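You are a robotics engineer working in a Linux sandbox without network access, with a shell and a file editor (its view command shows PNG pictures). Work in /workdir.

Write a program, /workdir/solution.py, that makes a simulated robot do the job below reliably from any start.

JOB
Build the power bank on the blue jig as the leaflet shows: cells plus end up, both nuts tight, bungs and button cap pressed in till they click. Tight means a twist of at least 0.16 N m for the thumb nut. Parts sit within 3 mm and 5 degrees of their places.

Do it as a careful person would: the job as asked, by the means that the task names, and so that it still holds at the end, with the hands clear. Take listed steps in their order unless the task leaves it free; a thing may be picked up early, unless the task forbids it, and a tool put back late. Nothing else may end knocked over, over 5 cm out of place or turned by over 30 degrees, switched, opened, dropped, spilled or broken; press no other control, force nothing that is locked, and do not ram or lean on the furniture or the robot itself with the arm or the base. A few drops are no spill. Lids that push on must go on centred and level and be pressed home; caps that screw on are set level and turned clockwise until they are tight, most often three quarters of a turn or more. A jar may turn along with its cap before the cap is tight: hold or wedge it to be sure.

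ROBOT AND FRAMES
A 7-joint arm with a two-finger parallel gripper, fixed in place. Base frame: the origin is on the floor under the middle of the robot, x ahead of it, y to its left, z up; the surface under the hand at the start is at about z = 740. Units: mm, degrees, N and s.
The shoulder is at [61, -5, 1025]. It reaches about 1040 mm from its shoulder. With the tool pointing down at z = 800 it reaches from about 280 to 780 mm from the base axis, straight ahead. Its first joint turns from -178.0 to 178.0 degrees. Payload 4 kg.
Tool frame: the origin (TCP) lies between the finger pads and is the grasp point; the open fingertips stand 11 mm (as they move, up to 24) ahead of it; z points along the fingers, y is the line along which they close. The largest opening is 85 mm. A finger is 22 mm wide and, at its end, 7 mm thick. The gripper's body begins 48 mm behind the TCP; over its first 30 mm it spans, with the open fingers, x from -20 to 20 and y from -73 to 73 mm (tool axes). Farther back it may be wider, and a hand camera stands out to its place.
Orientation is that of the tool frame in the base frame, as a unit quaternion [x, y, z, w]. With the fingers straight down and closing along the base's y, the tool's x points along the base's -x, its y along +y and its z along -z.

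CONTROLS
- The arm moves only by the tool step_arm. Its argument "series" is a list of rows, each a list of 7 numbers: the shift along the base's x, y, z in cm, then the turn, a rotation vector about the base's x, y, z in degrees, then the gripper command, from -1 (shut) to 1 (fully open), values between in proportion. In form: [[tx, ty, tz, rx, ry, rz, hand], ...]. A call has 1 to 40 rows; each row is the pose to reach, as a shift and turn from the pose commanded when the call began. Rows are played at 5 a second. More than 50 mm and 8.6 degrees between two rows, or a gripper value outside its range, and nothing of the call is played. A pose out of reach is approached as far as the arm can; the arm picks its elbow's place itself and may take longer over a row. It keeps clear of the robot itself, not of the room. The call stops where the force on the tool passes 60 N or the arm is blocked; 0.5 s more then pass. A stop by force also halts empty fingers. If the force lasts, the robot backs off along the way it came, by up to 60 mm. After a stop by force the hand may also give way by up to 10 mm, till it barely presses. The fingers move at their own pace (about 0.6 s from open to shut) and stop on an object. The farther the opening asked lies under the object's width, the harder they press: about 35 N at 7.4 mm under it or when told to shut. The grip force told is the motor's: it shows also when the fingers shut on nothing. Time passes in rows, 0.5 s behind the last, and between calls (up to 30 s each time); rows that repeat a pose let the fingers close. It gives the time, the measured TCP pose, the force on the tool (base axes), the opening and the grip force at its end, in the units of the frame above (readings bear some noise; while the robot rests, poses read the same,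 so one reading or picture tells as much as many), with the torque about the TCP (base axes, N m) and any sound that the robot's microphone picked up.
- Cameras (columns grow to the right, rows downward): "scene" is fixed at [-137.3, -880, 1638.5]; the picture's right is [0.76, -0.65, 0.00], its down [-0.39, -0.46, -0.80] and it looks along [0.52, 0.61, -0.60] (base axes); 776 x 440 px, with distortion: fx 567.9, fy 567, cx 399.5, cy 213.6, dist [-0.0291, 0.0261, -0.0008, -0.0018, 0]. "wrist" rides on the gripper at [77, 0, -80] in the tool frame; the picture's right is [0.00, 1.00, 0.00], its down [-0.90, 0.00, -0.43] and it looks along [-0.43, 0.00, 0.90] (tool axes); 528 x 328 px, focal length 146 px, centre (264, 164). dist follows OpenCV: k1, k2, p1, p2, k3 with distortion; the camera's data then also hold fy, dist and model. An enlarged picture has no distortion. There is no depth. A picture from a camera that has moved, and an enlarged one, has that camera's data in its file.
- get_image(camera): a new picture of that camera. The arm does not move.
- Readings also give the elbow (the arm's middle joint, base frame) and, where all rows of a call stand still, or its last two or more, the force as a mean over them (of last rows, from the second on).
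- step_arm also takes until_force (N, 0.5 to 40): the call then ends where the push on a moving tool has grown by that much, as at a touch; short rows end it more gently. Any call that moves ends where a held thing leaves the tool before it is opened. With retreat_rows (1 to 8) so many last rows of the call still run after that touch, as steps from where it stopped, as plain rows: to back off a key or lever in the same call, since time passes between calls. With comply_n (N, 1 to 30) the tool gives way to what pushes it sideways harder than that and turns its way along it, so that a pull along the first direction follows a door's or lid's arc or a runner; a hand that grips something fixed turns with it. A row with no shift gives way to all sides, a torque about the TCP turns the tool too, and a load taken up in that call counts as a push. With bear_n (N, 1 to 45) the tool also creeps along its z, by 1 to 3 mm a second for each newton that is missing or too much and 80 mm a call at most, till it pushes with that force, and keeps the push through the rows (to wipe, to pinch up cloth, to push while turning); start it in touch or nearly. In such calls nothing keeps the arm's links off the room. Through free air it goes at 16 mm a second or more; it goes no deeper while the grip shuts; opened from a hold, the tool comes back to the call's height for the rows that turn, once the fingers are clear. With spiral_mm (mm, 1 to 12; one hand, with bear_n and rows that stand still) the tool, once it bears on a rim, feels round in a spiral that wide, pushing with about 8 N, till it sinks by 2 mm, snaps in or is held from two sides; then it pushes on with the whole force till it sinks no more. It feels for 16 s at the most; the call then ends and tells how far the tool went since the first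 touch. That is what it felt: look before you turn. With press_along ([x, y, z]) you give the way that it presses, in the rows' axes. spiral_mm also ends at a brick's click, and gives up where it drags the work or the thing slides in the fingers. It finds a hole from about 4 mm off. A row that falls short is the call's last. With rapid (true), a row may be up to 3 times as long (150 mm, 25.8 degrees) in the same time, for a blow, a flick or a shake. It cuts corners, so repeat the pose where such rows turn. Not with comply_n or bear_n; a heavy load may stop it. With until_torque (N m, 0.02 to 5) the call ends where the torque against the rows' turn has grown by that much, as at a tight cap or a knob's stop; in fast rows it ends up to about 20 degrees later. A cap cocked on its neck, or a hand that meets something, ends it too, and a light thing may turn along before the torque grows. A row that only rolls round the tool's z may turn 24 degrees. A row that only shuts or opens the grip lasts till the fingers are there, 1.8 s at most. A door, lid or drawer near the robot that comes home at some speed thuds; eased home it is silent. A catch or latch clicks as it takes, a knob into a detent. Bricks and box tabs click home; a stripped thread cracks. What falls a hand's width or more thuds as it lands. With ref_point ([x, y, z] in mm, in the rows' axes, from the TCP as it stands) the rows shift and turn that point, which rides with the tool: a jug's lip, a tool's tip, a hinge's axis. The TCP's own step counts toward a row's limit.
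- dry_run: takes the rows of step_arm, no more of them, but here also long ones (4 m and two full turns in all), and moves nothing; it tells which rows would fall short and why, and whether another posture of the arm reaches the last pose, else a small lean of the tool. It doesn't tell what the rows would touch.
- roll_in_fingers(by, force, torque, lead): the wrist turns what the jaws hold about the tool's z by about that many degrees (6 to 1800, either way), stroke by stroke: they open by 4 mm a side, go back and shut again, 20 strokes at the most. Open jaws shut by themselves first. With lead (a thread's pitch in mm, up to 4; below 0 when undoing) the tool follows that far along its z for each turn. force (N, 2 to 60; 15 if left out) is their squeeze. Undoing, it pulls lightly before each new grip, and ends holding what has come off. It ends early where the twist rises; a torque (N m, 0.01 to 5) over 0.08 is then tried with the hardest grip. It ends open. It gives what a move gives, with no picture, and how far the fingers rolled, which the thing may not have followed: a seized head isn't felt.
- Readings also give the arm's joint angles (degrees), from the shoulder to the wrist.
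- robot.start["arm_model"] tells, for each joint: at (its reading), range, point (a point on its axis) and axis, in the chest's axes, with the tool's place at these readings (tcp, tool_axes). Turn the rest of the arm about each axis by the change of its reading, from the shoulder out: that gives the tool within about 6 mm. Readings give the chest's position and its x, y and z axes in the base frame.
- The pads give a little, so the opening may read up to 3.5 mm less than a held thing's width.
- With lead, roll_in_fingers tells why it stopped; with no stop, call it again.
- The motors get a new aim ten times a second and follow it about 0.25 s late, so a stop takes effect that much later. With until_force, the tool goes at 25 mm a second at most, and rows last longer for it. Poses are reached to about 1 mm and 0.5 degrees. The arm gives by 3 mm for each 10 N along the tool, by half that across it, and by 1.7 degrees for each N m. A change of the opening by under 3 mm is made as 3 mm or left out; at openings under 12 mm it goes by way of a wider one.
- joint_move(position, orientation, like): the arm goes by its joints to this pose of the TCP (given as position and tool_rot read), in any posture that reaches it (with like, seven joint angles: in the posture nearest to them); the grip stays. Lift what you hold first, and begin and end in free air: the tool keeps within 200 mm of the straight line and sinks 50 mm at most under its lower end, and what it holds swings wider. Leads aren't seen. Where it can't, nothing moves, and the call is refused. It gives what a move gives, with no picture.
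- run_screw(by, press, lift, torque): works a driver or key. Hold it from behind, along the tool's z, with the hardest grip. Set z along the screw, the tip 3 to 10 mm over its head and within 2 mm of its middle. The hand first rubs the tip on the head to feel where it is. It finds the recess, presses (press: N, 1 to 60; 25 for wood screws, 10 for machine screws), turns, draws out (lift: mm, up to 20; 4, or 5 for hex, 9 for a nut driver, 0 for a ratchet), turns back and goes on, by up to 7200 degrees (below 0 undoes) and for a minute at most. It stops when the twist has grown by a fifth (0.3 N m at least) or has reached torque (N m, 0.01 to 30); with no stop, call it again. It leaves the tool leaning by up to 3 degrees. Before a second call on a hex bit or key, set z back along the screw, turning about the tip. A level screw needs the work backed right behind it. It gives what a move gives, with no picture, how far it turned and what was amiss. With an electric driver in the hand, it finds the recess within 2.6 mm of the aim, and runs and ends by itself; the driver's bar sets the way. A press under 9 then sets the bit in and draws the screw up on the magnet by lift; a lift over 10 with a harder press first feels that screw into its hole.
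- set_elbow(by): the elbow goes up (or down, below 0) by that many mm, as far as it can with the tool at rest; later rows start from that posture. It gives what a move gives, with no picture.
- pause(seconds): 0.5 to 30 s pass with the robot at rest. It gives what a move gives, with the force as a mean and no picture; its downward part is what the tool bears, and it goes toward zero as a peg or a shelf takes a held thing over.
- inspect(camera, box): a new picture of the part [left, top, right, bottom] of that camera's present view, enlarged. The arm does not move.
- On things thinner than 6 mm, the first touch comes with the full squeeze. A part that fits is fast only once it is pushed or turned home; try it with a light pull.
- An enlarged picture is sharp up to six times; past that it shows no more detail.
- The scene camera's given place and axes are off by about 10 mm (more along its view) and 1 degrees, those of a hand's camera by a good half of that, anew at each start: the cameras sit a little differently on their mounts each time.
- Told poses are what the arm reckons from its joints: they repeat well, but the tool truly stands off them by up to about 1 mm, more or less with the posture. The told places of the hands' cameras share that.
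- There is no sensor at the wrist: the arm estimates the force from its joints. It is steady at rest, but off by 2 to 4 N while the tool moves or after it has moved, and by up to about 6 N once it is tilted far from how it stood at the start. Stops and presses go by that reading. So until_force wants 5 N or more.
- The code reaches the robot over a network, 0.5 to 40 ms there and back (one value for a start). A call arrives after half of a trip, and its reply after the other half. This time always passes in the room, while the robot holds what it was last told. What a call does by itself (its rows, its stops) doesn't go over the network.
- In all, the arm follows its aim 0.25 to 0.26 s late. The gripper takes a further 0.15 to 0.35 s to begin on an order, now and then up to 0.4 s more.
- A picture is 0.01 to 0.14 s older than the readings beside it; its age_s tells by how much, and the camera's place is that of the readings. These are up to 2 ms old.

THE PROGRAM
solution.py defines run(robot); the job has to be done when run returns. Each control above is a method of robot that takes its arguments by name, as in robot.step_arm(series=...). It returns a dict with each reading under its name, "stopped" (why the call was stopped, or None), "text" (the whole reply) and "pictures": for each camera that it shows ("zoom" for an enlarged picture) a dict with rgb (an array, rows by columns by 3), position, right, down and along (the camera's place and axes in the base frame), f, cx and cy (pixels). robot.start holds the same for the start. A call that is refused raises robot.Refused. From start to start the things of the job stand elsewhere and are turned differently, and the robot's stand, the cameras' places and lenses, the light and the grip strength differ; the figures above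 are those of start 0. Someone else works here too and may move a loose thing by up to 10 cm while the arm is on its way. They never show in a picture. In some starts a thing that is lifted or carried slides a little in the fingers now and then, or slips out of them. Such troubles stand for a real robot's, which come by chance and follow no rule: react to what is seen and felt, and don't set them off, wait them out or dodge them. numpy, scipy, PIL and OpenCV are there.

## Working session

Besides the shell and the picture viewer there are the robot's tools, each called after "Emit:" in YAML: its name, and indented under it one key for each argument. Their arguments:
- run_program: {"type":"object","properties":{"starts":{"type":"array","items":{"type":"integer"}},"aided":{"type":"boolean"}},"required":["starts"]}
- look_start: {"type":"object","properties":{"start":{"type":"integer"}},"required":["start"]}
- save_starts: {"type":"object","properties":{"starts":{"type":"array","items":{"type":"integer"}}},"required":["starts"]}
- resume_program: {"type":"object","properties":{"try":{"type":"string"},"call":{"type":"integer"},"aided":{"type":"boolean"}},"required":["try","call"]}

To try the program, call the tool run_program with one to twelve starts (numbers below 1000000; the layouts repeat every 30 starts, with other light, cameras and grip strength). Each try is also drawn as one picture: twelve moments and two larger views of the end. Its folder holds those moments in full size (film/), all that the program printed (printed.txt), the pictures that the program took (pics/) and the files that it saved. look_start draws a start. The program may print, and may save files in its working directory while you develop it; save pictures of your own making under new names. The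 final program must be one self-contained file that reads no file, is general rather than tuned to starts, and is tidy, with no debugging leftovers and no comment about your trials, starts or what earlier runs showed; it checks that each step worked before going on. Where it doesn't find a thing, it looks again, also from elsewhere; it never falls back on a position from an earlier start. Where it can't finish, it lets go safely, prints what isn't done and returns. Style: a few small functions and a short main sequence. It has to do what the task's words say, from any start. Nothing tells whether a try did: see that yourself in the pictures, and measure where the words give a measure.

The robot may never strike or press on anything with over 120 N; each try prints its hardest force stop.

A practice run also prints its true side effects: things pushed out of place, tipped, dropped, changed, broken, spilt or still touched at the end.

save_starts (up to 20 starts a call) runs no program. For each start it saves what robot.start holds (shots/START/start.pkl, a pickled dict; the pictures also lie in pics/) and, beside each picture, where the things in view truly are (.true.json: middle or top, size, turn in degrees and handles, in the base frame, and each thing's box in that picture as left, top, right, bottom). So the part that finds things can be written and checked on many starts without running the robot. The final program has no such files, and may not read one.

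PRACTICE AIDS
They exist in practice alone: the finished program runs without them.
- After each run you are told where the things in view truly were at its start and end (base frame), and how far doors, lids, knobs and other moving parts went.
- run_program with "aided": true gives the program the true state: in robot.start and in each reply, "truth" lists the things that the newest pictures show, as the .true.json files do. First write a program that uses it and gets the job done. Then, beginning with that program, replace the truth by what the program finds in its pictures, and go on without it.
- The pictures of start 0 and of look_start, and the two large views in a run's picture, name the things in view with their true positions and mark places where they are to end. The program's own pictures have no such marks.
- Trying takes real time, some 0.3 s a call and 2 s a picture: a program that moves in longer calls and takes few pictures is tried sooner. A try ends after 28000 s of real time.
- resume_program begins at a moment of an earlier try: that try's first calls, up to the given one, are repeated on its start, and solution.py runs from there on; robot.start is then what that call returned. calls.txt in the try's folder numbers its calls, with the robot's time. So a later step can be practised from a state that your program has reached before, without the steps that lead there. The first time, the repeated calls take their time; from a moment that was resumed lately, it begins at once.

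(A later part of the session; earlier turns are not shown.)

View /workdir/runs/002_start0/pics/001_zoom.png

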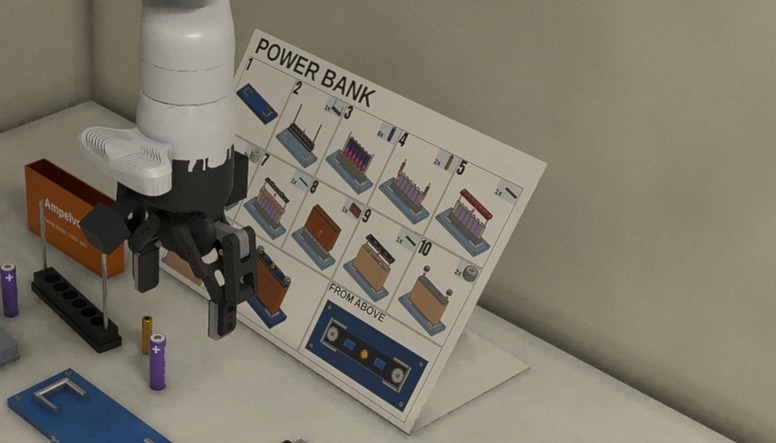

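View /workdir/runs/002_start0/pics/004_zoom.png

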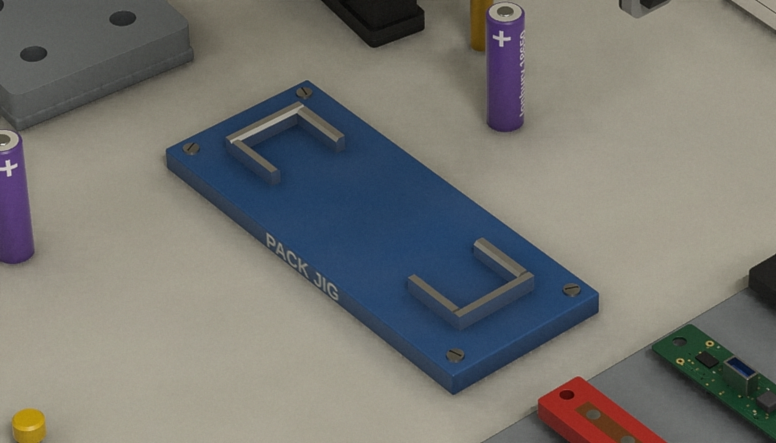

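View /workdir/runs/002_start0/pics/005_zoom.png

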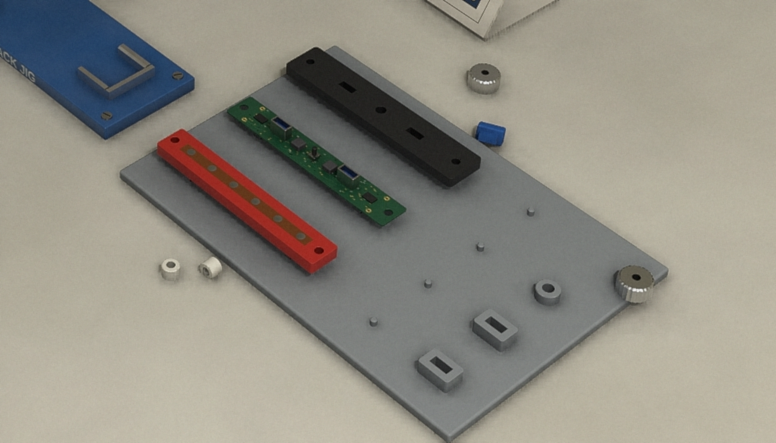

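View /workdir/runs/002_start0/pics/006_zoom.png

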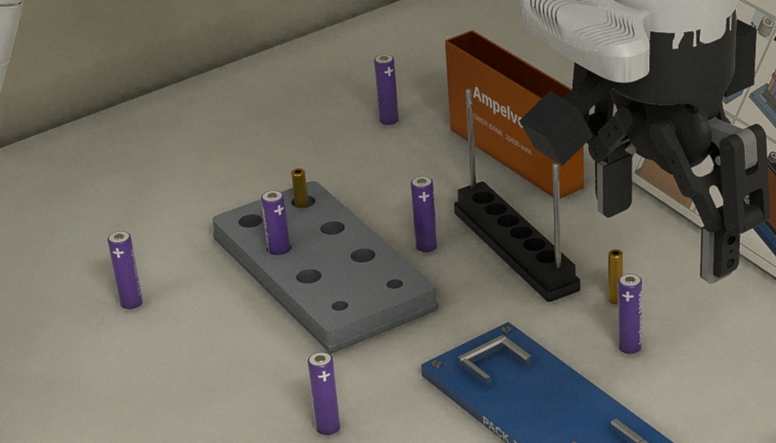

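View /workdir/runs/002_start0/pics/007_zoom.png

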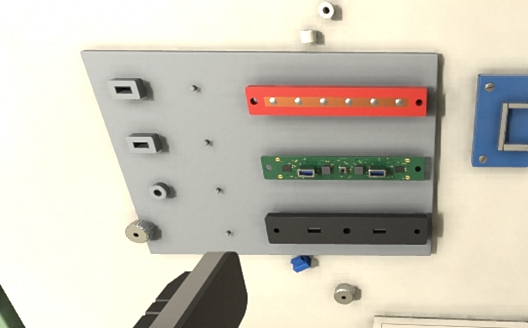

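View /workdir/runs/002_start0/film.png

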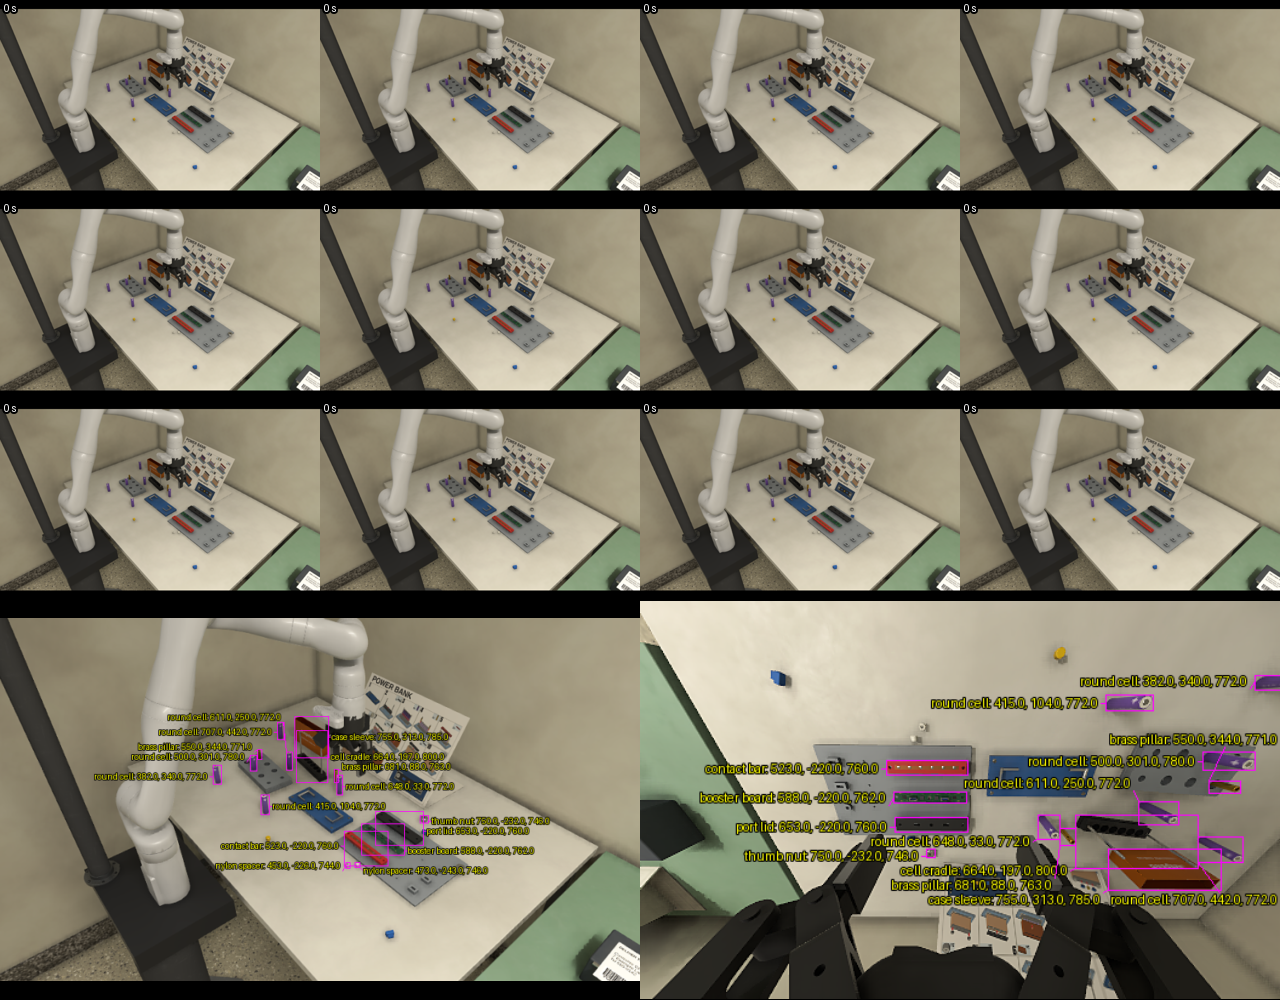

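```bash
cd /workdir; cat > solution.py <<'E'
import numpy as np
from scipy.spatial.transform import Rotation as Rot
DOWN=Rot.from_quat([0,1,0,0])
def go(robot, st, p, R, hand=1):
    p0=np.array(st['position']); R0=Rot.from_quat(st['tool_rot'])
    d=np.array(p)-p0; rv=np.degrees((R*R0.inv()).as_rotvec())
    n=int(max(np.linalg.norm(d)/40, np.linalg.norm(rv)/7,1))+1
    rows=[list(d*k/n/10)+list(rv*k/n)+[hand] for k in range(1,n+1)]
    r=robot.step_arm(series=rows+[rows[-1]])
    print(r['text']); print(r.keys(), r['pictures'].keys())
    return r
def run(robot):
    st=robot.start
    print(st.get('truth'))
    st=go(robot,st,[450,-300,1050],DOWN)
    for b in ([440,60,510,150],[490,75,575,160],[430,110,510,190],[470,140,560,230]):
        robot.inspect(camera="scene", box=b)
    R=Rot.from_euler('y',-5,degrees=True)*DOWN
    R=Rot.from_euler('y',-60,degrees=True)*Rot.from_euler('z',180,degrees=True)*DOWN
    st=go(robot,st,[600,0,1000],Rot.from_euler('y',-20,degrees=True)*DOWN)
    robot.get_image(camera='wrist')
    st=go(robot,st,[700,0,990],Rot.from_euler('y',-50,degrees=True)*DOWN)
    robot.get_image(camera='wrist')
E
```

```text
(no output)
```

Emit:
run_program:
  starts: [0]
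  aided: true

```text
start 0: the program ran to its end; ended at 7 s after 9 calls; force stops 0; side effects: none; picture: runs/003_start0/film.png
truly, at the start (base frame, mm): cell cradle middle [664.0, 197.0, 800.0], turned 82.0 degrees; round cell middle [382.0, 340.0, 772.0], turned -86.0 degrees; round cell middle [500.0, 301.0, 780.0], turned -44.0 degrees; round cell middle [415.0, 104.0, 772.0], turned -63.0 degrees; round cell middle [707.0, 442.0, 772.0], turned 127.0 degrees; round cell middle [611.0, 250.0, 772.0], turned 109.0 degrees; round cell middle [648.0, 33.0, 772.0], turned 83.0 degrees; brass pillar middle [681.0, 88.0, 763.0], turned -151.0 degrees; nylon spacer middle [453.0, -226.0, 744.0], turned 102.0 degrees; brass pillar middle [550.0, 344.0, 771.0], turned 15.0 degrees; nylon spacer middle [473.0, -243.0, 746.0], turned -87.0 degrees; contact bar middle [523.0, -220.0, 760.0], turned -90.0 degrees; booster board middle [588.0, -220.0, 762.0], turned -90.0 degrees; case sleeve middle [755.0, 313.0, 785.0], turned -90.0 degrees; port lid middle [653.0, -220.0, 760.0], turned -90.0 degrees; thumb nut middle [750.0, -232.0, 746.0], turned 7.0 degrees
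truly, at the end (base frame, mm): cell cradle middle [664.0, 197.0, 800.0], turned 82.0 degrees; round cell middle [382.0, 340.0, 772.0], turned -86.0 degrees; round cell middle [500.0, 301.0, 780.0], turned -44.0 degrees; round cell middle [415.0, 104.0, 772.0], turned -63.0 degrees; round cell middle [707.0, 442.0, 772.0], turned 127.0 degrees; round cell middle [611.0, 250.0, 772.0], turned 109.0 degrees; round cell middle [648.0, 33.0, 772.0], turned 83.0 degrees; brass pillar middle [681.0, 88.0, 763.0], turned -151.0 degrees; nylon spacer middle [453.0, -226.0, 744.0], turned 102.0 degrees; brass pillar middle [550.0, 344.0, 771.0], turned 15.0 degrees; nylon spacer middle [473.0, -243.0, 746.0], turned -87.0 degrees; contact bar middle [523.0, -220.0, 760.0], turned -90.0 degrees; booster board middle [588.0, -220.0, 762.0], turned -90.0 degrees; case sleeve middle [755.0, 313.0, 785.0], turned -90.0 degrees; port lid middle [653.0, -220.0, 760.0], turned -90.0 degrees; thumb nut middle [750.0, -232.0, 746.0], turned 7.0 degrees
oot_top_z': [756.0, 768.0]}, {'name': 'case sleeve', 'centre': [755.0, 313.0, 785.0], 'size': [158.0, 32.0, 91.0], 'yaw': -90.0, 'tilt': 0, 'foot_top_z': [740.0, 831.0]}, {'name': 'port lid', 'centre': [653.0, -220.0, 760.0], 'size': [158.0, 32.0, 8.0], 'yaw': -90.0, 'tilt': 0, 'foot_top_z': [756.0, 764.0]}, {'name': 'thumb nut', 'centre': [750.0, -232.0, 746.0], 'size': [23.0, 23.0, 12.0], 'yaw': 7.0, 'tilt': 0, 'foot_top_z': [740.0, 752.0]}]
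time_s: 1.6
position: [449.4, -300.1, 1049.6]
tool_rot: [0.0, 1.0, 0.0, 0.0]
wrist_force: [-0.3, 1.1, 0.8]
wrist_torque: [-0.07, 0.07, -0.01]
opening: 85.2
grip_force: 0.1
joint angles: [-11.7, 29.1, 44.8, 74.1, -20.1, 84.8, -125.5]
elbow: [263.1, -49.0, 1390.0]
joints allow a turn about the tool's z of: [80.0, -330.0]
chest position: [-0.1, -0.1, 1024.6]
chest axes: [[1.0, -0.0001, 0.0], [0.0001, 1.0, 0.0], [0.0, 0.0, 1.0]]
dict_keys(['stopped', 'text', 'time_s', 'position', 'tool_rot', 'wrist_force', 'wrist_torque', 'opening', 'grip_force', 'joint angles', 'elbow', "joints allow a turn about the tool's z of", 'chest position', 'chest axes', 'truth', 'pictures']) dict_keys([])
time_s: 4.4
position: [600.3, 0.3, 1000.3]
tool_rot: [0.002, 0.985, -0.001, 0.174]
wrist_force: [0.6, -0.9, -0.8]
wrist_torque: [0.25, 0.06, -0.18]
opening: 85.2
grip_force: 0.0
joint angles: [28.5, 23.3, 40.7, 94.6, -23.1, 49.0, -160.5]
elbow: [213.0, 74.9, 1410.1]
joints allow a turn about the tool's z of: [50.0, -360.0]
chest position: [-0.1, -0.1, 1024.6]
chest axes: [[1.0, 0.0, 0.0], [0.0, 1.0, 0.0], [0.0, 0.0, 1.0]]
dict_keys(['stopped', 'text', 'time_s', 'position', 'tool_rot', 'wrist_force', 'wrist_torque', 'opening', 'grip_force', 'joint angles', 'elbow', "joints allow a turn about the tool's z of", 'chest position', 'chest axes', 'truth', 'pictures']) dict_keys([])
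time_s: 6.6
position: [700.6, -0.3, 990.8]
tool_rot: [0.0, 0.907, 0.0, 0.422]
wrist_force: [0.0, -0.1, -0.7]
wrist_torque: [0.1, 0.12, -0.19]
opening: 85.2
grip_force: 0.1
joint angles: [-8.7, 25.4, -11.5, 108.6, -50.8, -5.8, -126.7]
elbow: [237.0, -32.9, 1405.0]
joints allow a turn about the tool's z of: [80.0, -360.0]
chest position: [-0.1, -0.1, 1024.6]
chest axes: [[1.0, 0.0, 0.0], [0.0, 1.0, 0.0], [0.0, 0.0, 1.0]]
dict_keys(['stopped', 'text', 'time_s', 'position', 'tool_rot', 'wrist_force', 'wrist_torque', 'opening', 'grip_force', 'joint angles', 'elbow', "joints allow a turn about the tool's z of", 'chest position', 'chest axes', 'truth', 'pictures']) dict_keys([])
```

```bash
cd /workdir; ls runs/003_start0/pics; cat > mont.py <<'E'
import sys
from PIL import Image, ImageDraw
def mont(files,out,cols=2,scale=1.0):
    ims=[Image.open(f).convert('RGB') for f in files]
    w=int(max(i.width for i in ims)*scale);h=int(max(i.height for i in ims)*scale)
    rows=(len(ims)+cols-1)//cols
    M=Image.new('RGB',(w*cols,h*rows))
    for k,i in enumerate(ims):
        i=i.resize((int(i.width*scale),int(i.height*scale)),Image.LANCZOS)
        ImageDraw.Draw(i).text((3,3),'/'.join(files[k].split('/')[-3::2]),fill=(255,0,255))
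        M.paste(i,((k%cols)*w,(k//cols)*h))
    M.save(out)
if __name__=='__main__':
    mont(sys.argv[4:],sys.argv[1],int(sys.argv[2]),float(sys.argv[3]))
E
python3 mont.py /tmp/m.png 2 1 runs/003_start0/pics/00[1-9]*.png; head -c 1500 runs/003_start0/printed.txt
```

```text
000_scene.json
000_scene.png
000_wrist.json
000_wrist.png
002_zoom.json
002_zoom.png
003_zoom.json
003_zoom.png
004_zoom.json
004_zoom.png
005_zoom.json
005_zoom.png
007_wrist.json
007_wrist.png
010_wrist.json
010_wrist.png
[{'name': 'cell cradle', 'centre': [664.0, 197.0, 800.0], 'size': [158.0, 32.0, 120.0], 'yaw': 82.0, 'tilt': 0, 'foot_top_z': [740.0, 860.0]}, {'name': 'round cell', 'centre': [382.0, 340.0, 772.0], 'size': [18.0, 18.0, 65.0], 'yaw': -86.0, 'tilt': 0, 'foot_top_z': [740.0, 805.0]}, {'name': 'round cell', 'centre': [500.0, 301.0, 780.0], 'size': [18.0, 18.0, 65.0], 'yaw': -44.0, 'tilt': 0, 'foot_top_z': [748.0, 813.0]}, {'name': 'round cell', 'centre': [415.0, 104.0, 772.0], 'size': [18.0, 18.0, 65.0], 'yaw': -63.0, 'tilt': 0, 'foot_top_z': [740.0, 805.0]}, {'name': 'round cell', 'centre': [707.0, 442.0, 772.0], 'size': [18.0, 18.0, 65.0], 'yaw': 127.0, 'tilt': 0, 'foot_top_z': [740.0, 805.0]}, {'name': 'round cell', 'centre': [611.0, 250.0, 772.0], 'size': [18.0, 18.0, 65.0], 'yaw': 109.0, 'tilt': 0, 'foot_top_z': [740.0, 805.0]}, {'name': 'round cell', 'centre': [648.0, 33.0, 772.0], 'size': [18.0, 18.0, 65.0], 'yaw': 83.0, 'tilt': 0, 'foot_top_z': [740.0, 805.0]}, {'name': 'brass pillar', 'centre': [681.0, 88.0, 763.0], 'size': [12.0, 12.0, 46.0], 'yaw': -151.0, 'tilt': 0, 'foot_top_z': [740.0, 786.0]}, {'name': 'nylon spacer', 'centre': [453.0, -226.0, 744.0], 'size': [12.0, 12.0, 9.0], 'yaw': 102.0, 'tilt': 0, 'foot_top_z': [740.0, 749.0]}, {'name': 'brass pillar', 'centre':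 [550.0, 344.0, 771.0], 'size': [12.0, 12.0, 46.0], 'yaw': 15.0, 'tilt': 0, 'foot_top_z': [748.0, 794.0]}, {'name': 'nylon spacer', 'centre': [473.0, -243.0, 746.0], 'size': [12.0, 12.0, 9.0], 'yaw': -
```

View /tmp/m.png

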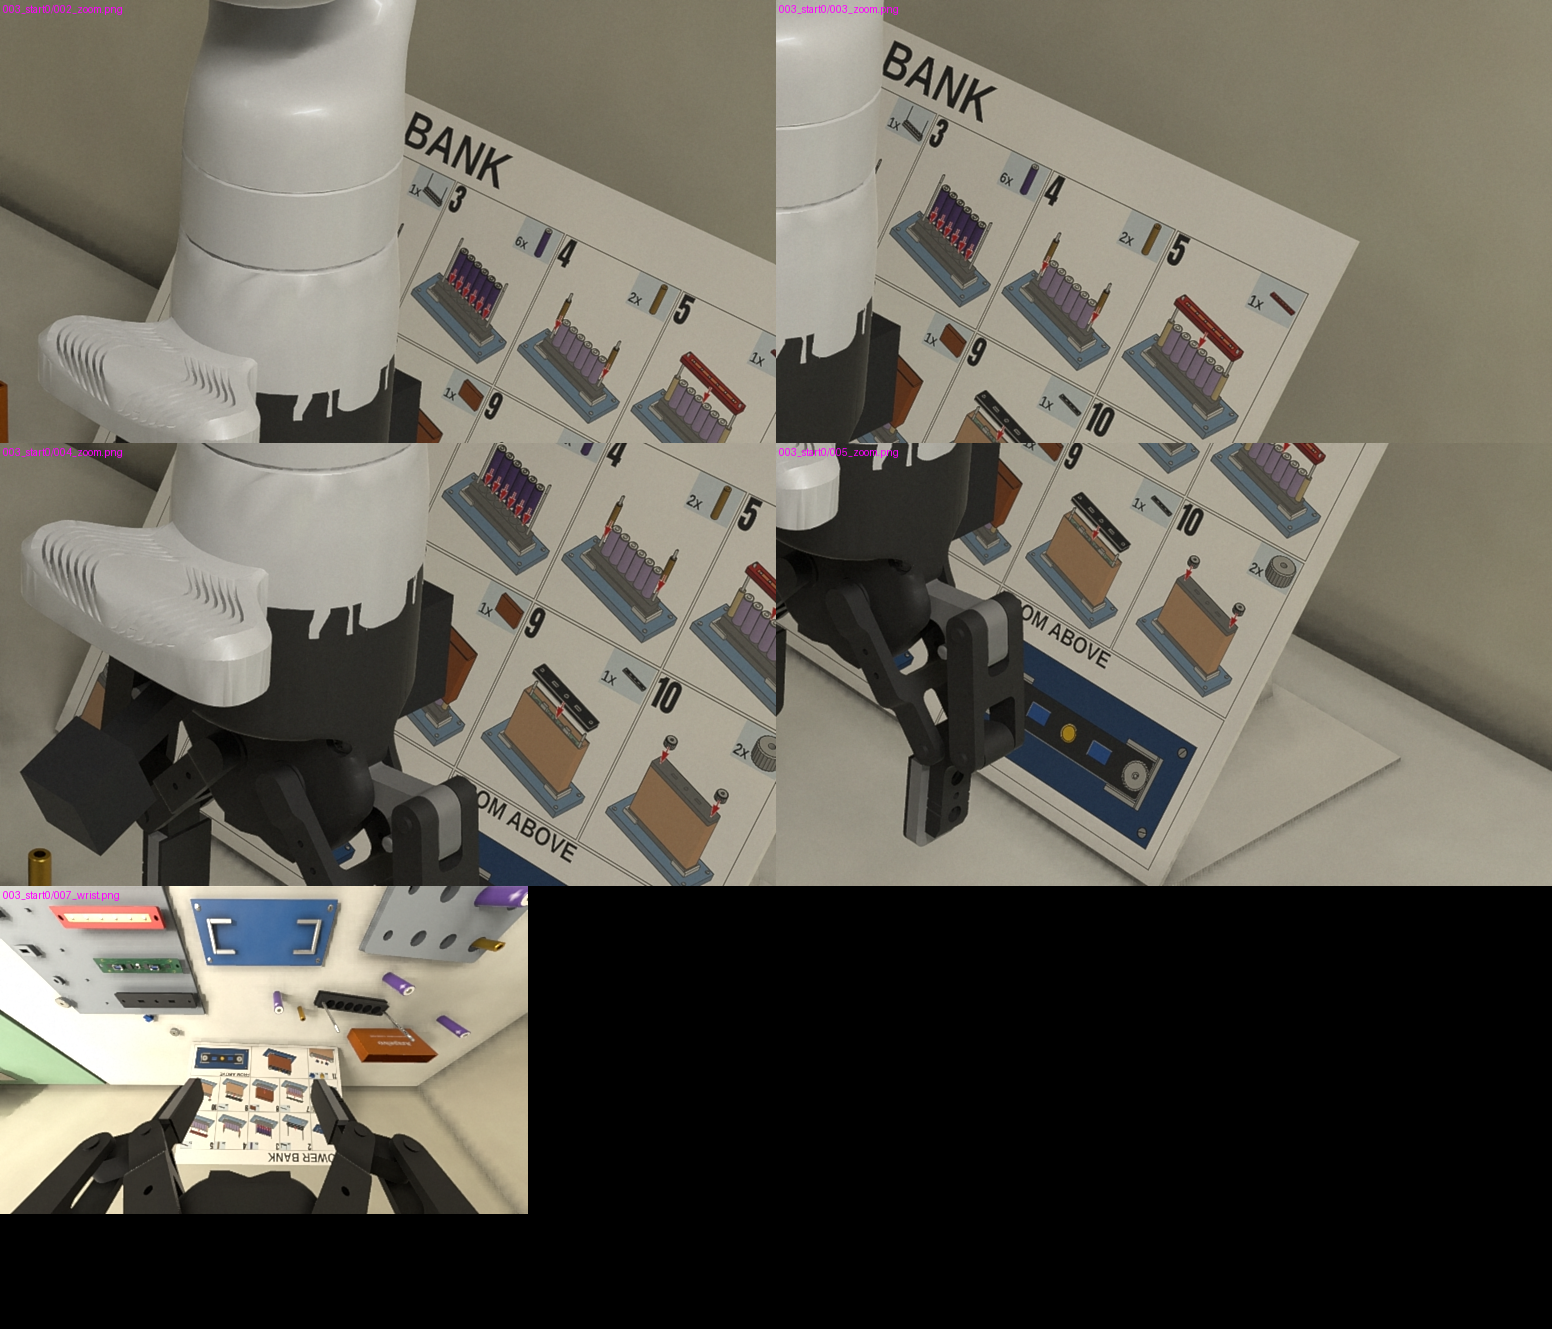

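```bash
cd /workdir; cat > solution.py <<'E'
import numpy as np
from scipy.spatial.transform import Rotation as Rot
DOWN=Rot.from_quat([0,1,0,0])
def go(robot, st, p, R, hand=1):
    p0=np.array(st['position']); R0=Rot.from_quat(st['tool_rot'])
    d=np.array(p)-p0; rv=np.degrees((R*R0.inv()).as_rotvec())
    n=int(max(np.linalg.norm(d)/40, np.linalg.norm(rv)/7,1))+1
    rows=[list(d*k/n/10)+list(rv*k/n)+[hand] for k in range(1,n+1)]
    r=robot.step_arm(series=rows+[rows[-1]])
    return r
def zoom(robot,st,P,w=88):
    R=Rot.from_quat(st['tool_rot']); c=np.array(st['position'])+R.apply([77,0,-80])
    d=R.inv().apply(np.array(P)-c)
    z=d@[-.4309,0,.9024]; u=264+145.6*d[1]/z; v=164+145.6*(d@[-.9024,0,-.4309])/z
    h=w*328/528
    r=robot.inspect(camera='wrist',box=[int(u-w/2),int(v-h/2),int(u+w/2),int(v+h/2)])
    print(r['text'], [ (t['name'],t['centre'],t['size'],t['yaw'],t['tilt'],t['foot_top_z']) for t in r['truth']])
def run(robot):
    st=robot.start
    st=go(robot,st,[700,30,990],Rot.from_euler('y',-35,degrees=True)*DOWN)
    robot.get_image(camera='wrist')
    for b in ([170,100,360,218],[170,160,360,278],[260,90,360,152],[190,90,290,152]):
        robot.inspect(camera='wrist',box=b)
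    st=go(robot,st,[470,-235,900],DOWN)
    st=go(robot,st,[470,-235,800],DOWN)
    zoom(robot,st,[463,-235,745])
    st=go(robot,st,[700,-250,810],DOWN)
    zoom(robot,st,[705,-275,745])
    zoom(robot,st,[750,-232,745])
    st=go(robot,st,[660,-420,810],DOWN)
    zoom(robot,st,[660,-420,745])
    st=go(robot,st,[380,-470,810],DOWN)
    robot.get_image(camera='wrist')
    zoom(robot,st,[360,-470,745],130)
    st=go(robot,st,[350,0,860],DOWN)
    st=go(robot,st,[350,0,820],DOWN)
    robot.get_image(camera='wrist')
    zoom(robot,st,[345,0,745],130)
E
```

```text
(no output)
```

Emit:
run_program:
  starts: [0]
  aided: true

```text
start 0: the program ran to its end; ended at 18 s after 21 calls; force stops 0; side effects: none; picture: runs/004_start0/film.png
truly, at the start (base frame, mm): cell cradle middle [664.0, 197.0, 800.0], turned 82.0 degrees; round cell middle [382.0, 340.0, 772.0], turned -86.0 degrees; round cell middle [500.0, 301.0, 780.0], turned -44.0 degrees; round cell middle [415.0, 104.0, 772.0], turned -63.0 degrees; round cell middle [707.0, 442.0, 772.0], turned 127.0 degrees; round cell middle [611.0, 250.0, 772.0], turned 109.0 degrees; round cell middle [648.0, 33.0, 772.0], turned 83.0 degrees; brass pillar middle [681.0, 88.0, 763.0], turned -151.0 degrees; nylon spacer middle [453.0, -226.0, 744.0], turned 102.0 degrees; brass pillar middle [550.0, 344.0, 771.0], turned 15.0 degrees; nylon spacer middle [473.0, -243.0, 746.0], turned -87.0 degrees; contact bar middle [523.0, -220.0, 760.0], turned -90.0 degrees; booster board middle [588.0, -220.0, 762.0], turned -90.0 degrees; case sleeve middle [755.0, 313.0, 785.0], turned -90.0 degrees; port lid middle [653.0, -220.0, 760.0], turned -90.0 degrees; thumb nut middle [750.0, -232.0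, 746.0], turned 7.0 degrees
truly, at the end (base frame, mm): cell cradle middle [664.0, 197.0, 800.0], turned 82.0 degrees; round cell middle [382.0, 340.0, 772.0], turned -86.0 degrees; round cell middle [500.0, 301.0, 780.0], turned -44.0 degrees; round cell middle [415.0, 104.0, 772.0], turned -63.0 degrees; round cell middle [707.0, 442.0, 772.0], turned 127.0 degrees; round cell middle [611.0, 250.0, 772.0], turned 109.0 degrees; round cell middle [648.0, 33.0, 772.0], turned 83.0 degrees; brass pillar middle [681.0, 88.0, 763.0], turned -151.0 degrees; nylon spacer middle [453.0, -226.0, 744.0], turned 102.0 degrees; brass pillar middle [550.0, 344.0, 771.0], turned 15.0 degrees; nylon spacer middle [473.0, -243.0, 746.0], turned -87.0 degrees; contact bar middle [523.0, -220.0, 760.0], turned -90.0 degrees; booster board middle [588.0, -220.0, 762.0], turned -90.0 degrees; case sleeve middle [755.0, 313.0, 785.0], turned -90.0 degrees; port lid middle [653.0, -220.0, 760.0], turned -90.0 degrees; thumb nut middle [750.0, -232.0, 746.0], turned 7.0 degrees
[18.0, 18.0, 65.0], -63.0, 0, [740.0, 805.0]), ('round cell', [707.0, 442.0, 772.0], [18.0, 18.0, 65.0], 127.0, 0, [740.0, 805.0]), ('round cell', [611.0, 250.0, 772.0], [18.0, 18.0, 65.0], 109.0, 0, [740.0, 805.0]), ('round cell', [648.0, 33.0, 772.0], [18.0, 18.0, 65.0], 83.0, 0, [740.0, 805.0]), ('brass pillar', [681.0, 88.0, 763.0], [12.0, 12.0, 46.0], -151.0, 0, [740.0, 786.0]), ('nylon spacer', [453.0, -226.0, 744.0], [12.0, 12.0, 9.0], 102.0, 0, [740.0, 749.0]), ('brass pillar', [550.0, 344.0, 771.0], [12.0, 12.0, 46.0], 15.0, 0, [748.0, 794.0]), ('nylon spacer', [473.0, -243.0, 746.0], [12.0, 12.0, 9.0], -87.0, 90, [739.0, 753.0]), ('contact bar', [523.0, -220.0, 760.0], [150.0, 24.0, 9.0], -90.0, 0,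 [756.0, 765.0]), ('booster board', [588.0, -220.0, 762.0], [150.0, 24.0, 12.0], -90.0, 0, [756.0, 768.0]), ('case sleeve', [755.0, 313.0, 785.0], [158.0, 32.0, 91.0], -90.0, 0, [740.0, 831.0]), ('port lid', [653.0, -220.0, 760.0], [158.0, 32.0, 8.0], -90.0, 0, [756.0, 764.0]), ('thumb nut', [750.0, -232.0, 746.0], [23.0, 23.0, 12.0], 7.0, 0, [740.0, 752.0])]
4.06 times; it has an f, cx and cy of its own [('cell cradle', [664.0, 197.0, 800.0], [158.0, 32.0, 120.0], 82.0, 0, [740.0, 860.0]), ('round cell', [382.0, 340.0, 772.0], [18.0, 18.0, 65.0], -86.0, 0, [740.0, 805.0]), ('round cell', [500.0, 301.0, 780.0], [18.0, 18.0, 65.0], -44.0, 0, [748.0, 813.0]), ('round cell', [415.0, 104.0, 772.0], [18.0, 18.0, 65.0], -63.0, 0, [740.0, 805.0]), ('round cell', [707.0, 442.0, 772.0], [18.0, 18.0, 65.0], 127.0, 0, [740.0, 805.0]), ('round cell', [611.0, 250.0, 772.0], [18.0, 18.0, 65.0], 109.0, 0, [740.0, 805.0]), ('round cell', [648.0, 33.0, 772.0], [18.0, 18.0, 65.0], 83.0, 0, [740.0, 805.0]), ('brass pillar', [681.0, 88.0, 763.0], [12.0, 12.0, 46.0], -151.0, 0, [740.0, 786.0]), ('nylon spacer', [453.0, -226.0, 744.0], [12.0, 12.0, 9.0], 102.0, 0, [740.0, 749.0]), ('brass pillar', [550.0, 344.0, 771.0], [12.0, 12.0, 46.0], 15.0, 0, [748.0, 794.0]), ('nylon spacer', [473.0, -243.0, 746.0], [12.0, 12.0, 9.0], -87.0, 90, [739.0, 753.0]), ('contact bar', [523.0, -220.0, 760.0], [150.0, 24.0, 9.0], -90.0, 0, [756.0, 765.0]), ('booster board', [588.0, -220.0, 762.0], [150.0, 24.0, 12.0], -90.0, 0, [756.0, 768.0]), ('case sleeve', [755.0, 313.0, 785.0], [158.0, 32.0, 91.0], -90.0, 0, [740.0, 831.0]), ('port lid', [653.0, -220.0, 760.0], [158.0, 32.0, 8.0], -90.0, 0, [756.0, 764.0]), ('thumb nut', [750.0, -232.0, 746.0], [23.0, 23.0, 12.0], 7.0, 0, [740.0, 752.0])]
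```

```bash
cd /workdir; ls runs/004_start0/pics/*.png | xargs -n1 basename | tr '\n' ' '; python3 -c "
from PIL import Image
import glob
fs=sorted(glob.glob('runs/004_start0/pics/*zoom.png'))
M=Image.new('RGB',(1584,984))
for k,f in enumerate(fs[:4]):
    M.paste(Image.open(f).rotate(180).resize((792,492),Image.LANCZOS),((k%2)*792,(k//2)*492))
M.save('/tmp/m.png')
from mont import mont
mont(fs[4:],'/tmp/m2.png',3,1)
"
```

```text
000_scene.png 000_wrist.png 002_wrist.png 003_zoom.png 004_zoom.png 005_zoom.png 006_zoom.png 010_zoom.png 012_zoom.png 013_zoom.png 016_zoom.png 018_wrist.png 019_zoom.png 023_wrist.png 024_zoom.png 
```

View /tmp/m.png

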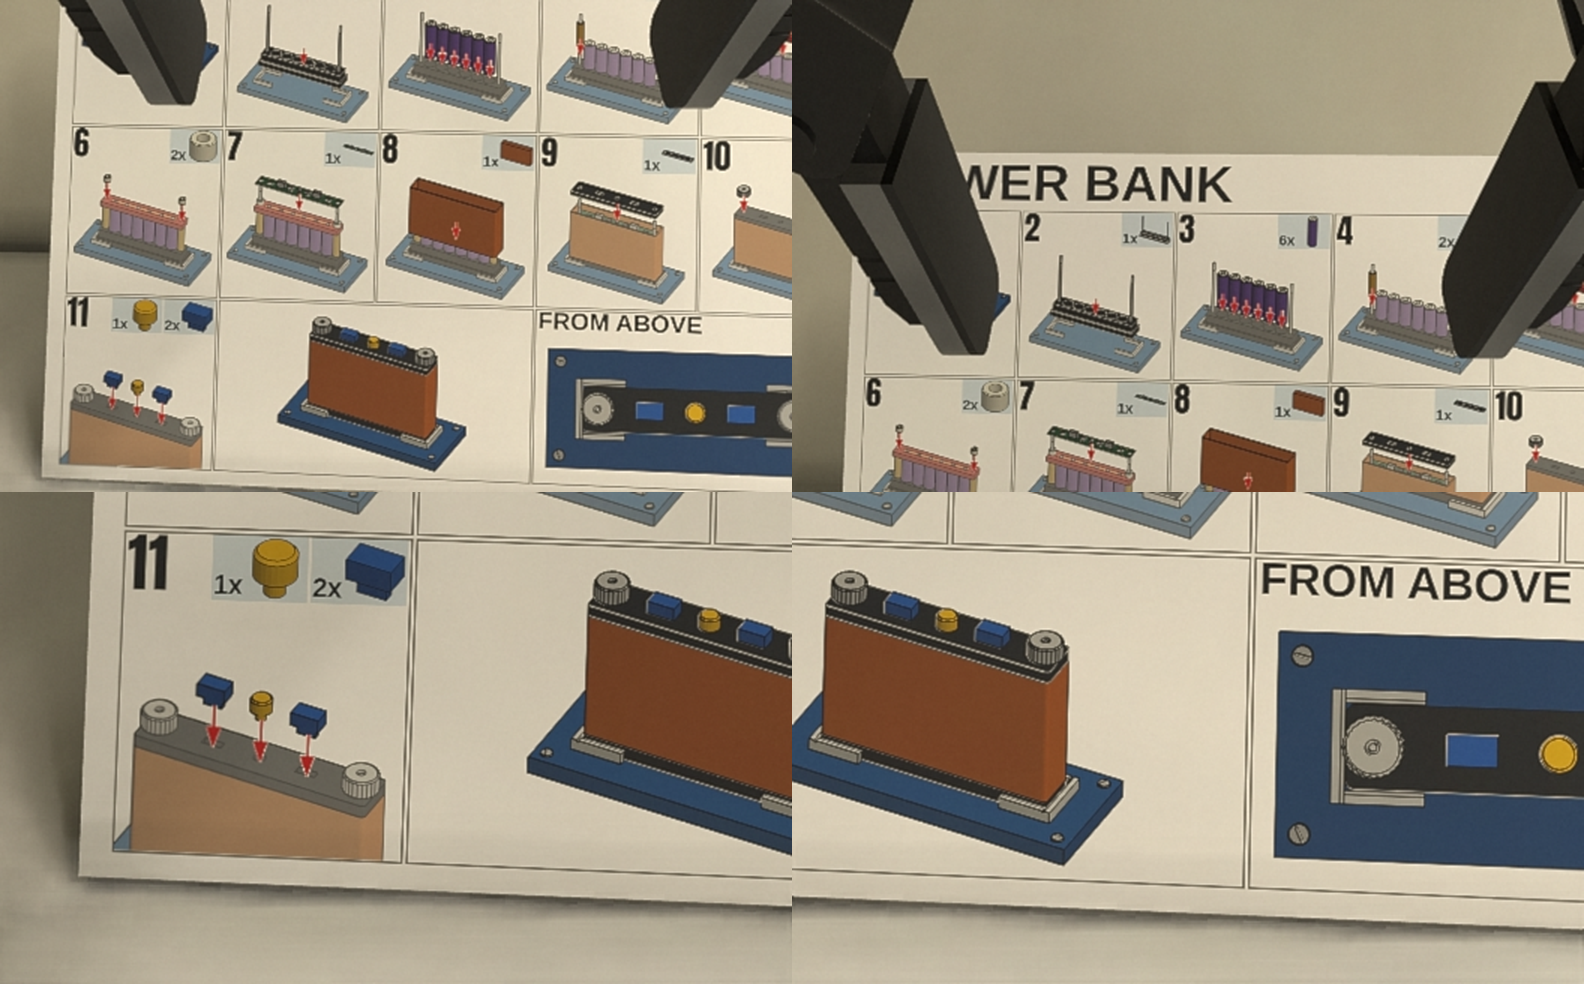

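View /tmp/m2.png

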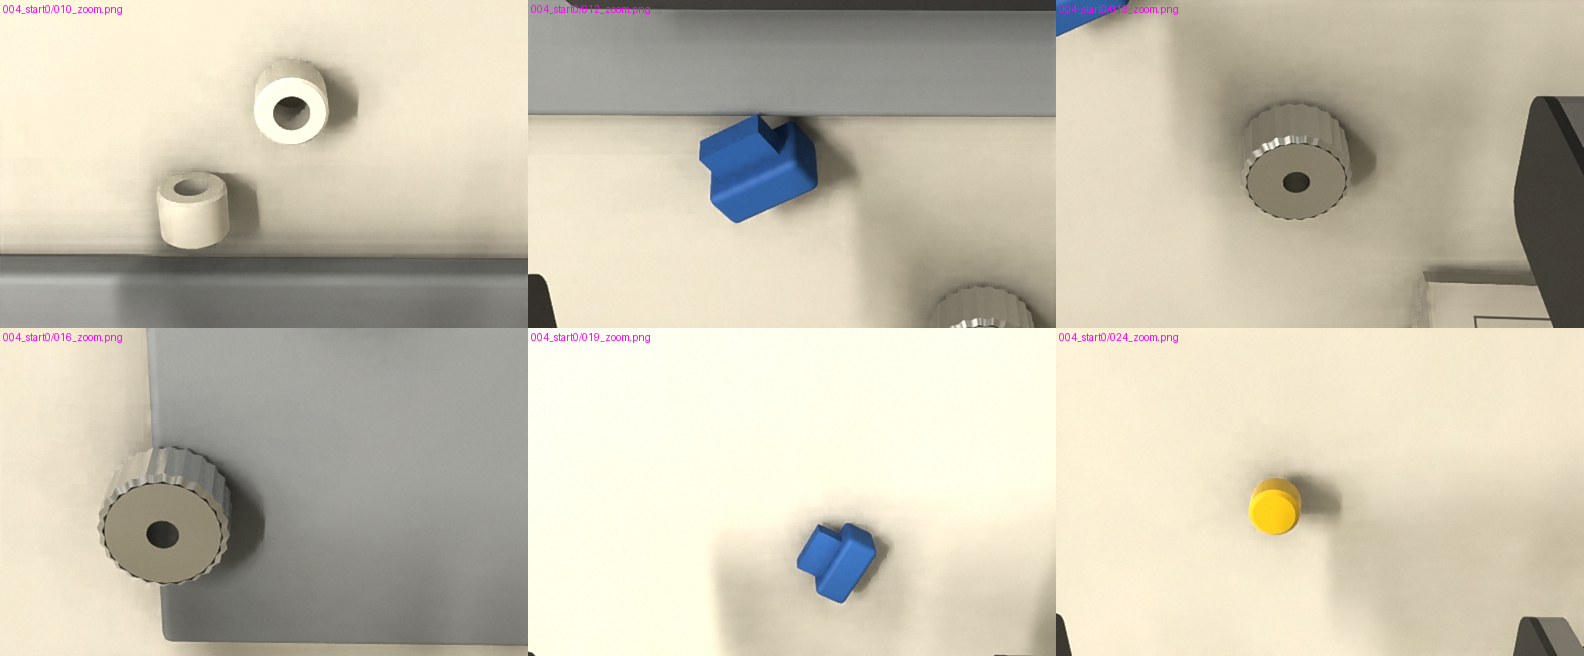

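```bash
cd /workdir; grep -o "('[a-z ]*'" runs/004_start0/printed.txt | sort | uniq -c; python3 -c "
import pickle
from PIL import Image
M=Image.new('RGB',(776*2,440*4))
for k,s in enumerate([1,2,3,4,5,6,7,9]):
    d=pickle.load(open(f'shots/{s}/start.pkl','rb'))
    M.paste(Image.fromarray(d['pictures']['scene']['rgb']),((k%2)*776,(k//2)*440))
M.save('/tmp/m.png')
M=Image.new('RGB',(528*3,328*3))
for k,s in enumerate(range(1,10)):
    d=pickle.load(open(f'shots/{s}/start.pkl','rb'))
    p=d['pictures']['wrist']; print(s,p['rgb'].shape,p['f'],p['cx'],p['cy'],p.get('dist'),p['position']-d['position'],p['along'],d['pictures']['scene']['rgb'].shape,d['pictures']['scene']['f'], d['joint angles'],d['chest position'])
    M.paste(Image.fromarray(p['rgb']),((k%3)*528,(k//3)*328))
M.save('/tmp/m2.png')
"
```

```text
      6 ('booster board'
     12 ('brass pillar'
      6 ('case sleeve'
      6 ('cell cradle'
      6 ('contact bar'
     12 ('nylon spacer'
      6 ('port lid'
     36 ('round cell'
      6 ('thumb nut'
1 (328, 528, 3) 145.6 264.0 164.0 None [-75.3   0.1  79.9] [ 4.310e-01 -1.000e-04 -9.024e-01] (440, 776, 3) 439.1 [23.3, 14.6, -18.9, 82.4, 4.7, 83.7, 137.8] [0.1, -0.1, 1024.8]
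2 (328, 528, 3) 145.6 264.0 164.0 None [-77.2   1.3  80. ] [ 4.297e-01 -6.000e-04 -9.030e-01] (440, 776, 3) 581.2 [-38.2, 26.7, -62.8, 89.8, 24.1, 78.4, 152.8] [-0.0, -0.1, 1025.0]
3 (328, 528, 3) 145.6 264.0 164.0 None [-75.3  -0.5  79.9] [ 4.293e-01  8.000e-04 -9.031e-01] (440, 776, 3) 507.2 [125.2, -41.4, 83.7, 92.0, 41.0, 92.6, 138.6] [-0.0, -0.0, 1024.9]
4 (328, 528, 3) 145.6 264.0 164.0 None [-77.9   1.   79.8] [ 4.319e-01 -5.000e-04 -9.020e-01] (440, 776, 3) 513.1 [13.5, 10.0, 36.7, 89.5, -6.0, 82.4, -156.4] [0.1, 0.0, 1024.9]
5 (328, 528, 3) 145.6 264.0 164.0 None [-77.9   1.1  80. ] [ 0.43   -0.001  -0.9028] (440, 776, 3) 488.3 [-13.8, 30.9, -49.7, 88.9, 24.4, 71.7, 140.4] [0.1, -0.1, 1024.8]
6 (328, 528, 3) 145.6 264.0 164.0 None [-77.1  -1.5  79.9] [ 4.292e-01  3.000e-04 -9.032e-01] (440, 776, 3) 476.3 [123.4, -48.7, 79.2, 95.9, 47.7, 94.1, 135.0] [-0.0, 0.2, 1024.9]
7 (328, 528, 3) 145.6 264.0 164.0 None [-77.6  -0.6  80. ] [ 0.4294  0.0017 -0.9031] (440, 776, 3) 581.2 [-22.1, 29.6, 22.5, 76.5, -11.2, 76.1, -135.5] [-0.1, 0.2, 1024.8]
8 (328, 528, 3) 145.6 264.0 164.0 None [-76.2   1.4  79.8] [ 0.4297  0.0016 -0.903 ] (440, 776, 3) 468.3 [49.5, 17.2, -0.8, 93.3, 0.2, 69.4, 129.7] [0.1, -0.1, 1024.8]
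9 (328, 528, 3) 145.6 264.0 164.0 None [-78.2  -0.7  80. ] [ 0.4294  0.0018 -0.9031] (440, 776, 3) 462.1 [-24.3, 26.6, 24.3, 72.9, -10.7, 82.7, -132.3] [0.1, -0.1, 1024.8]
```

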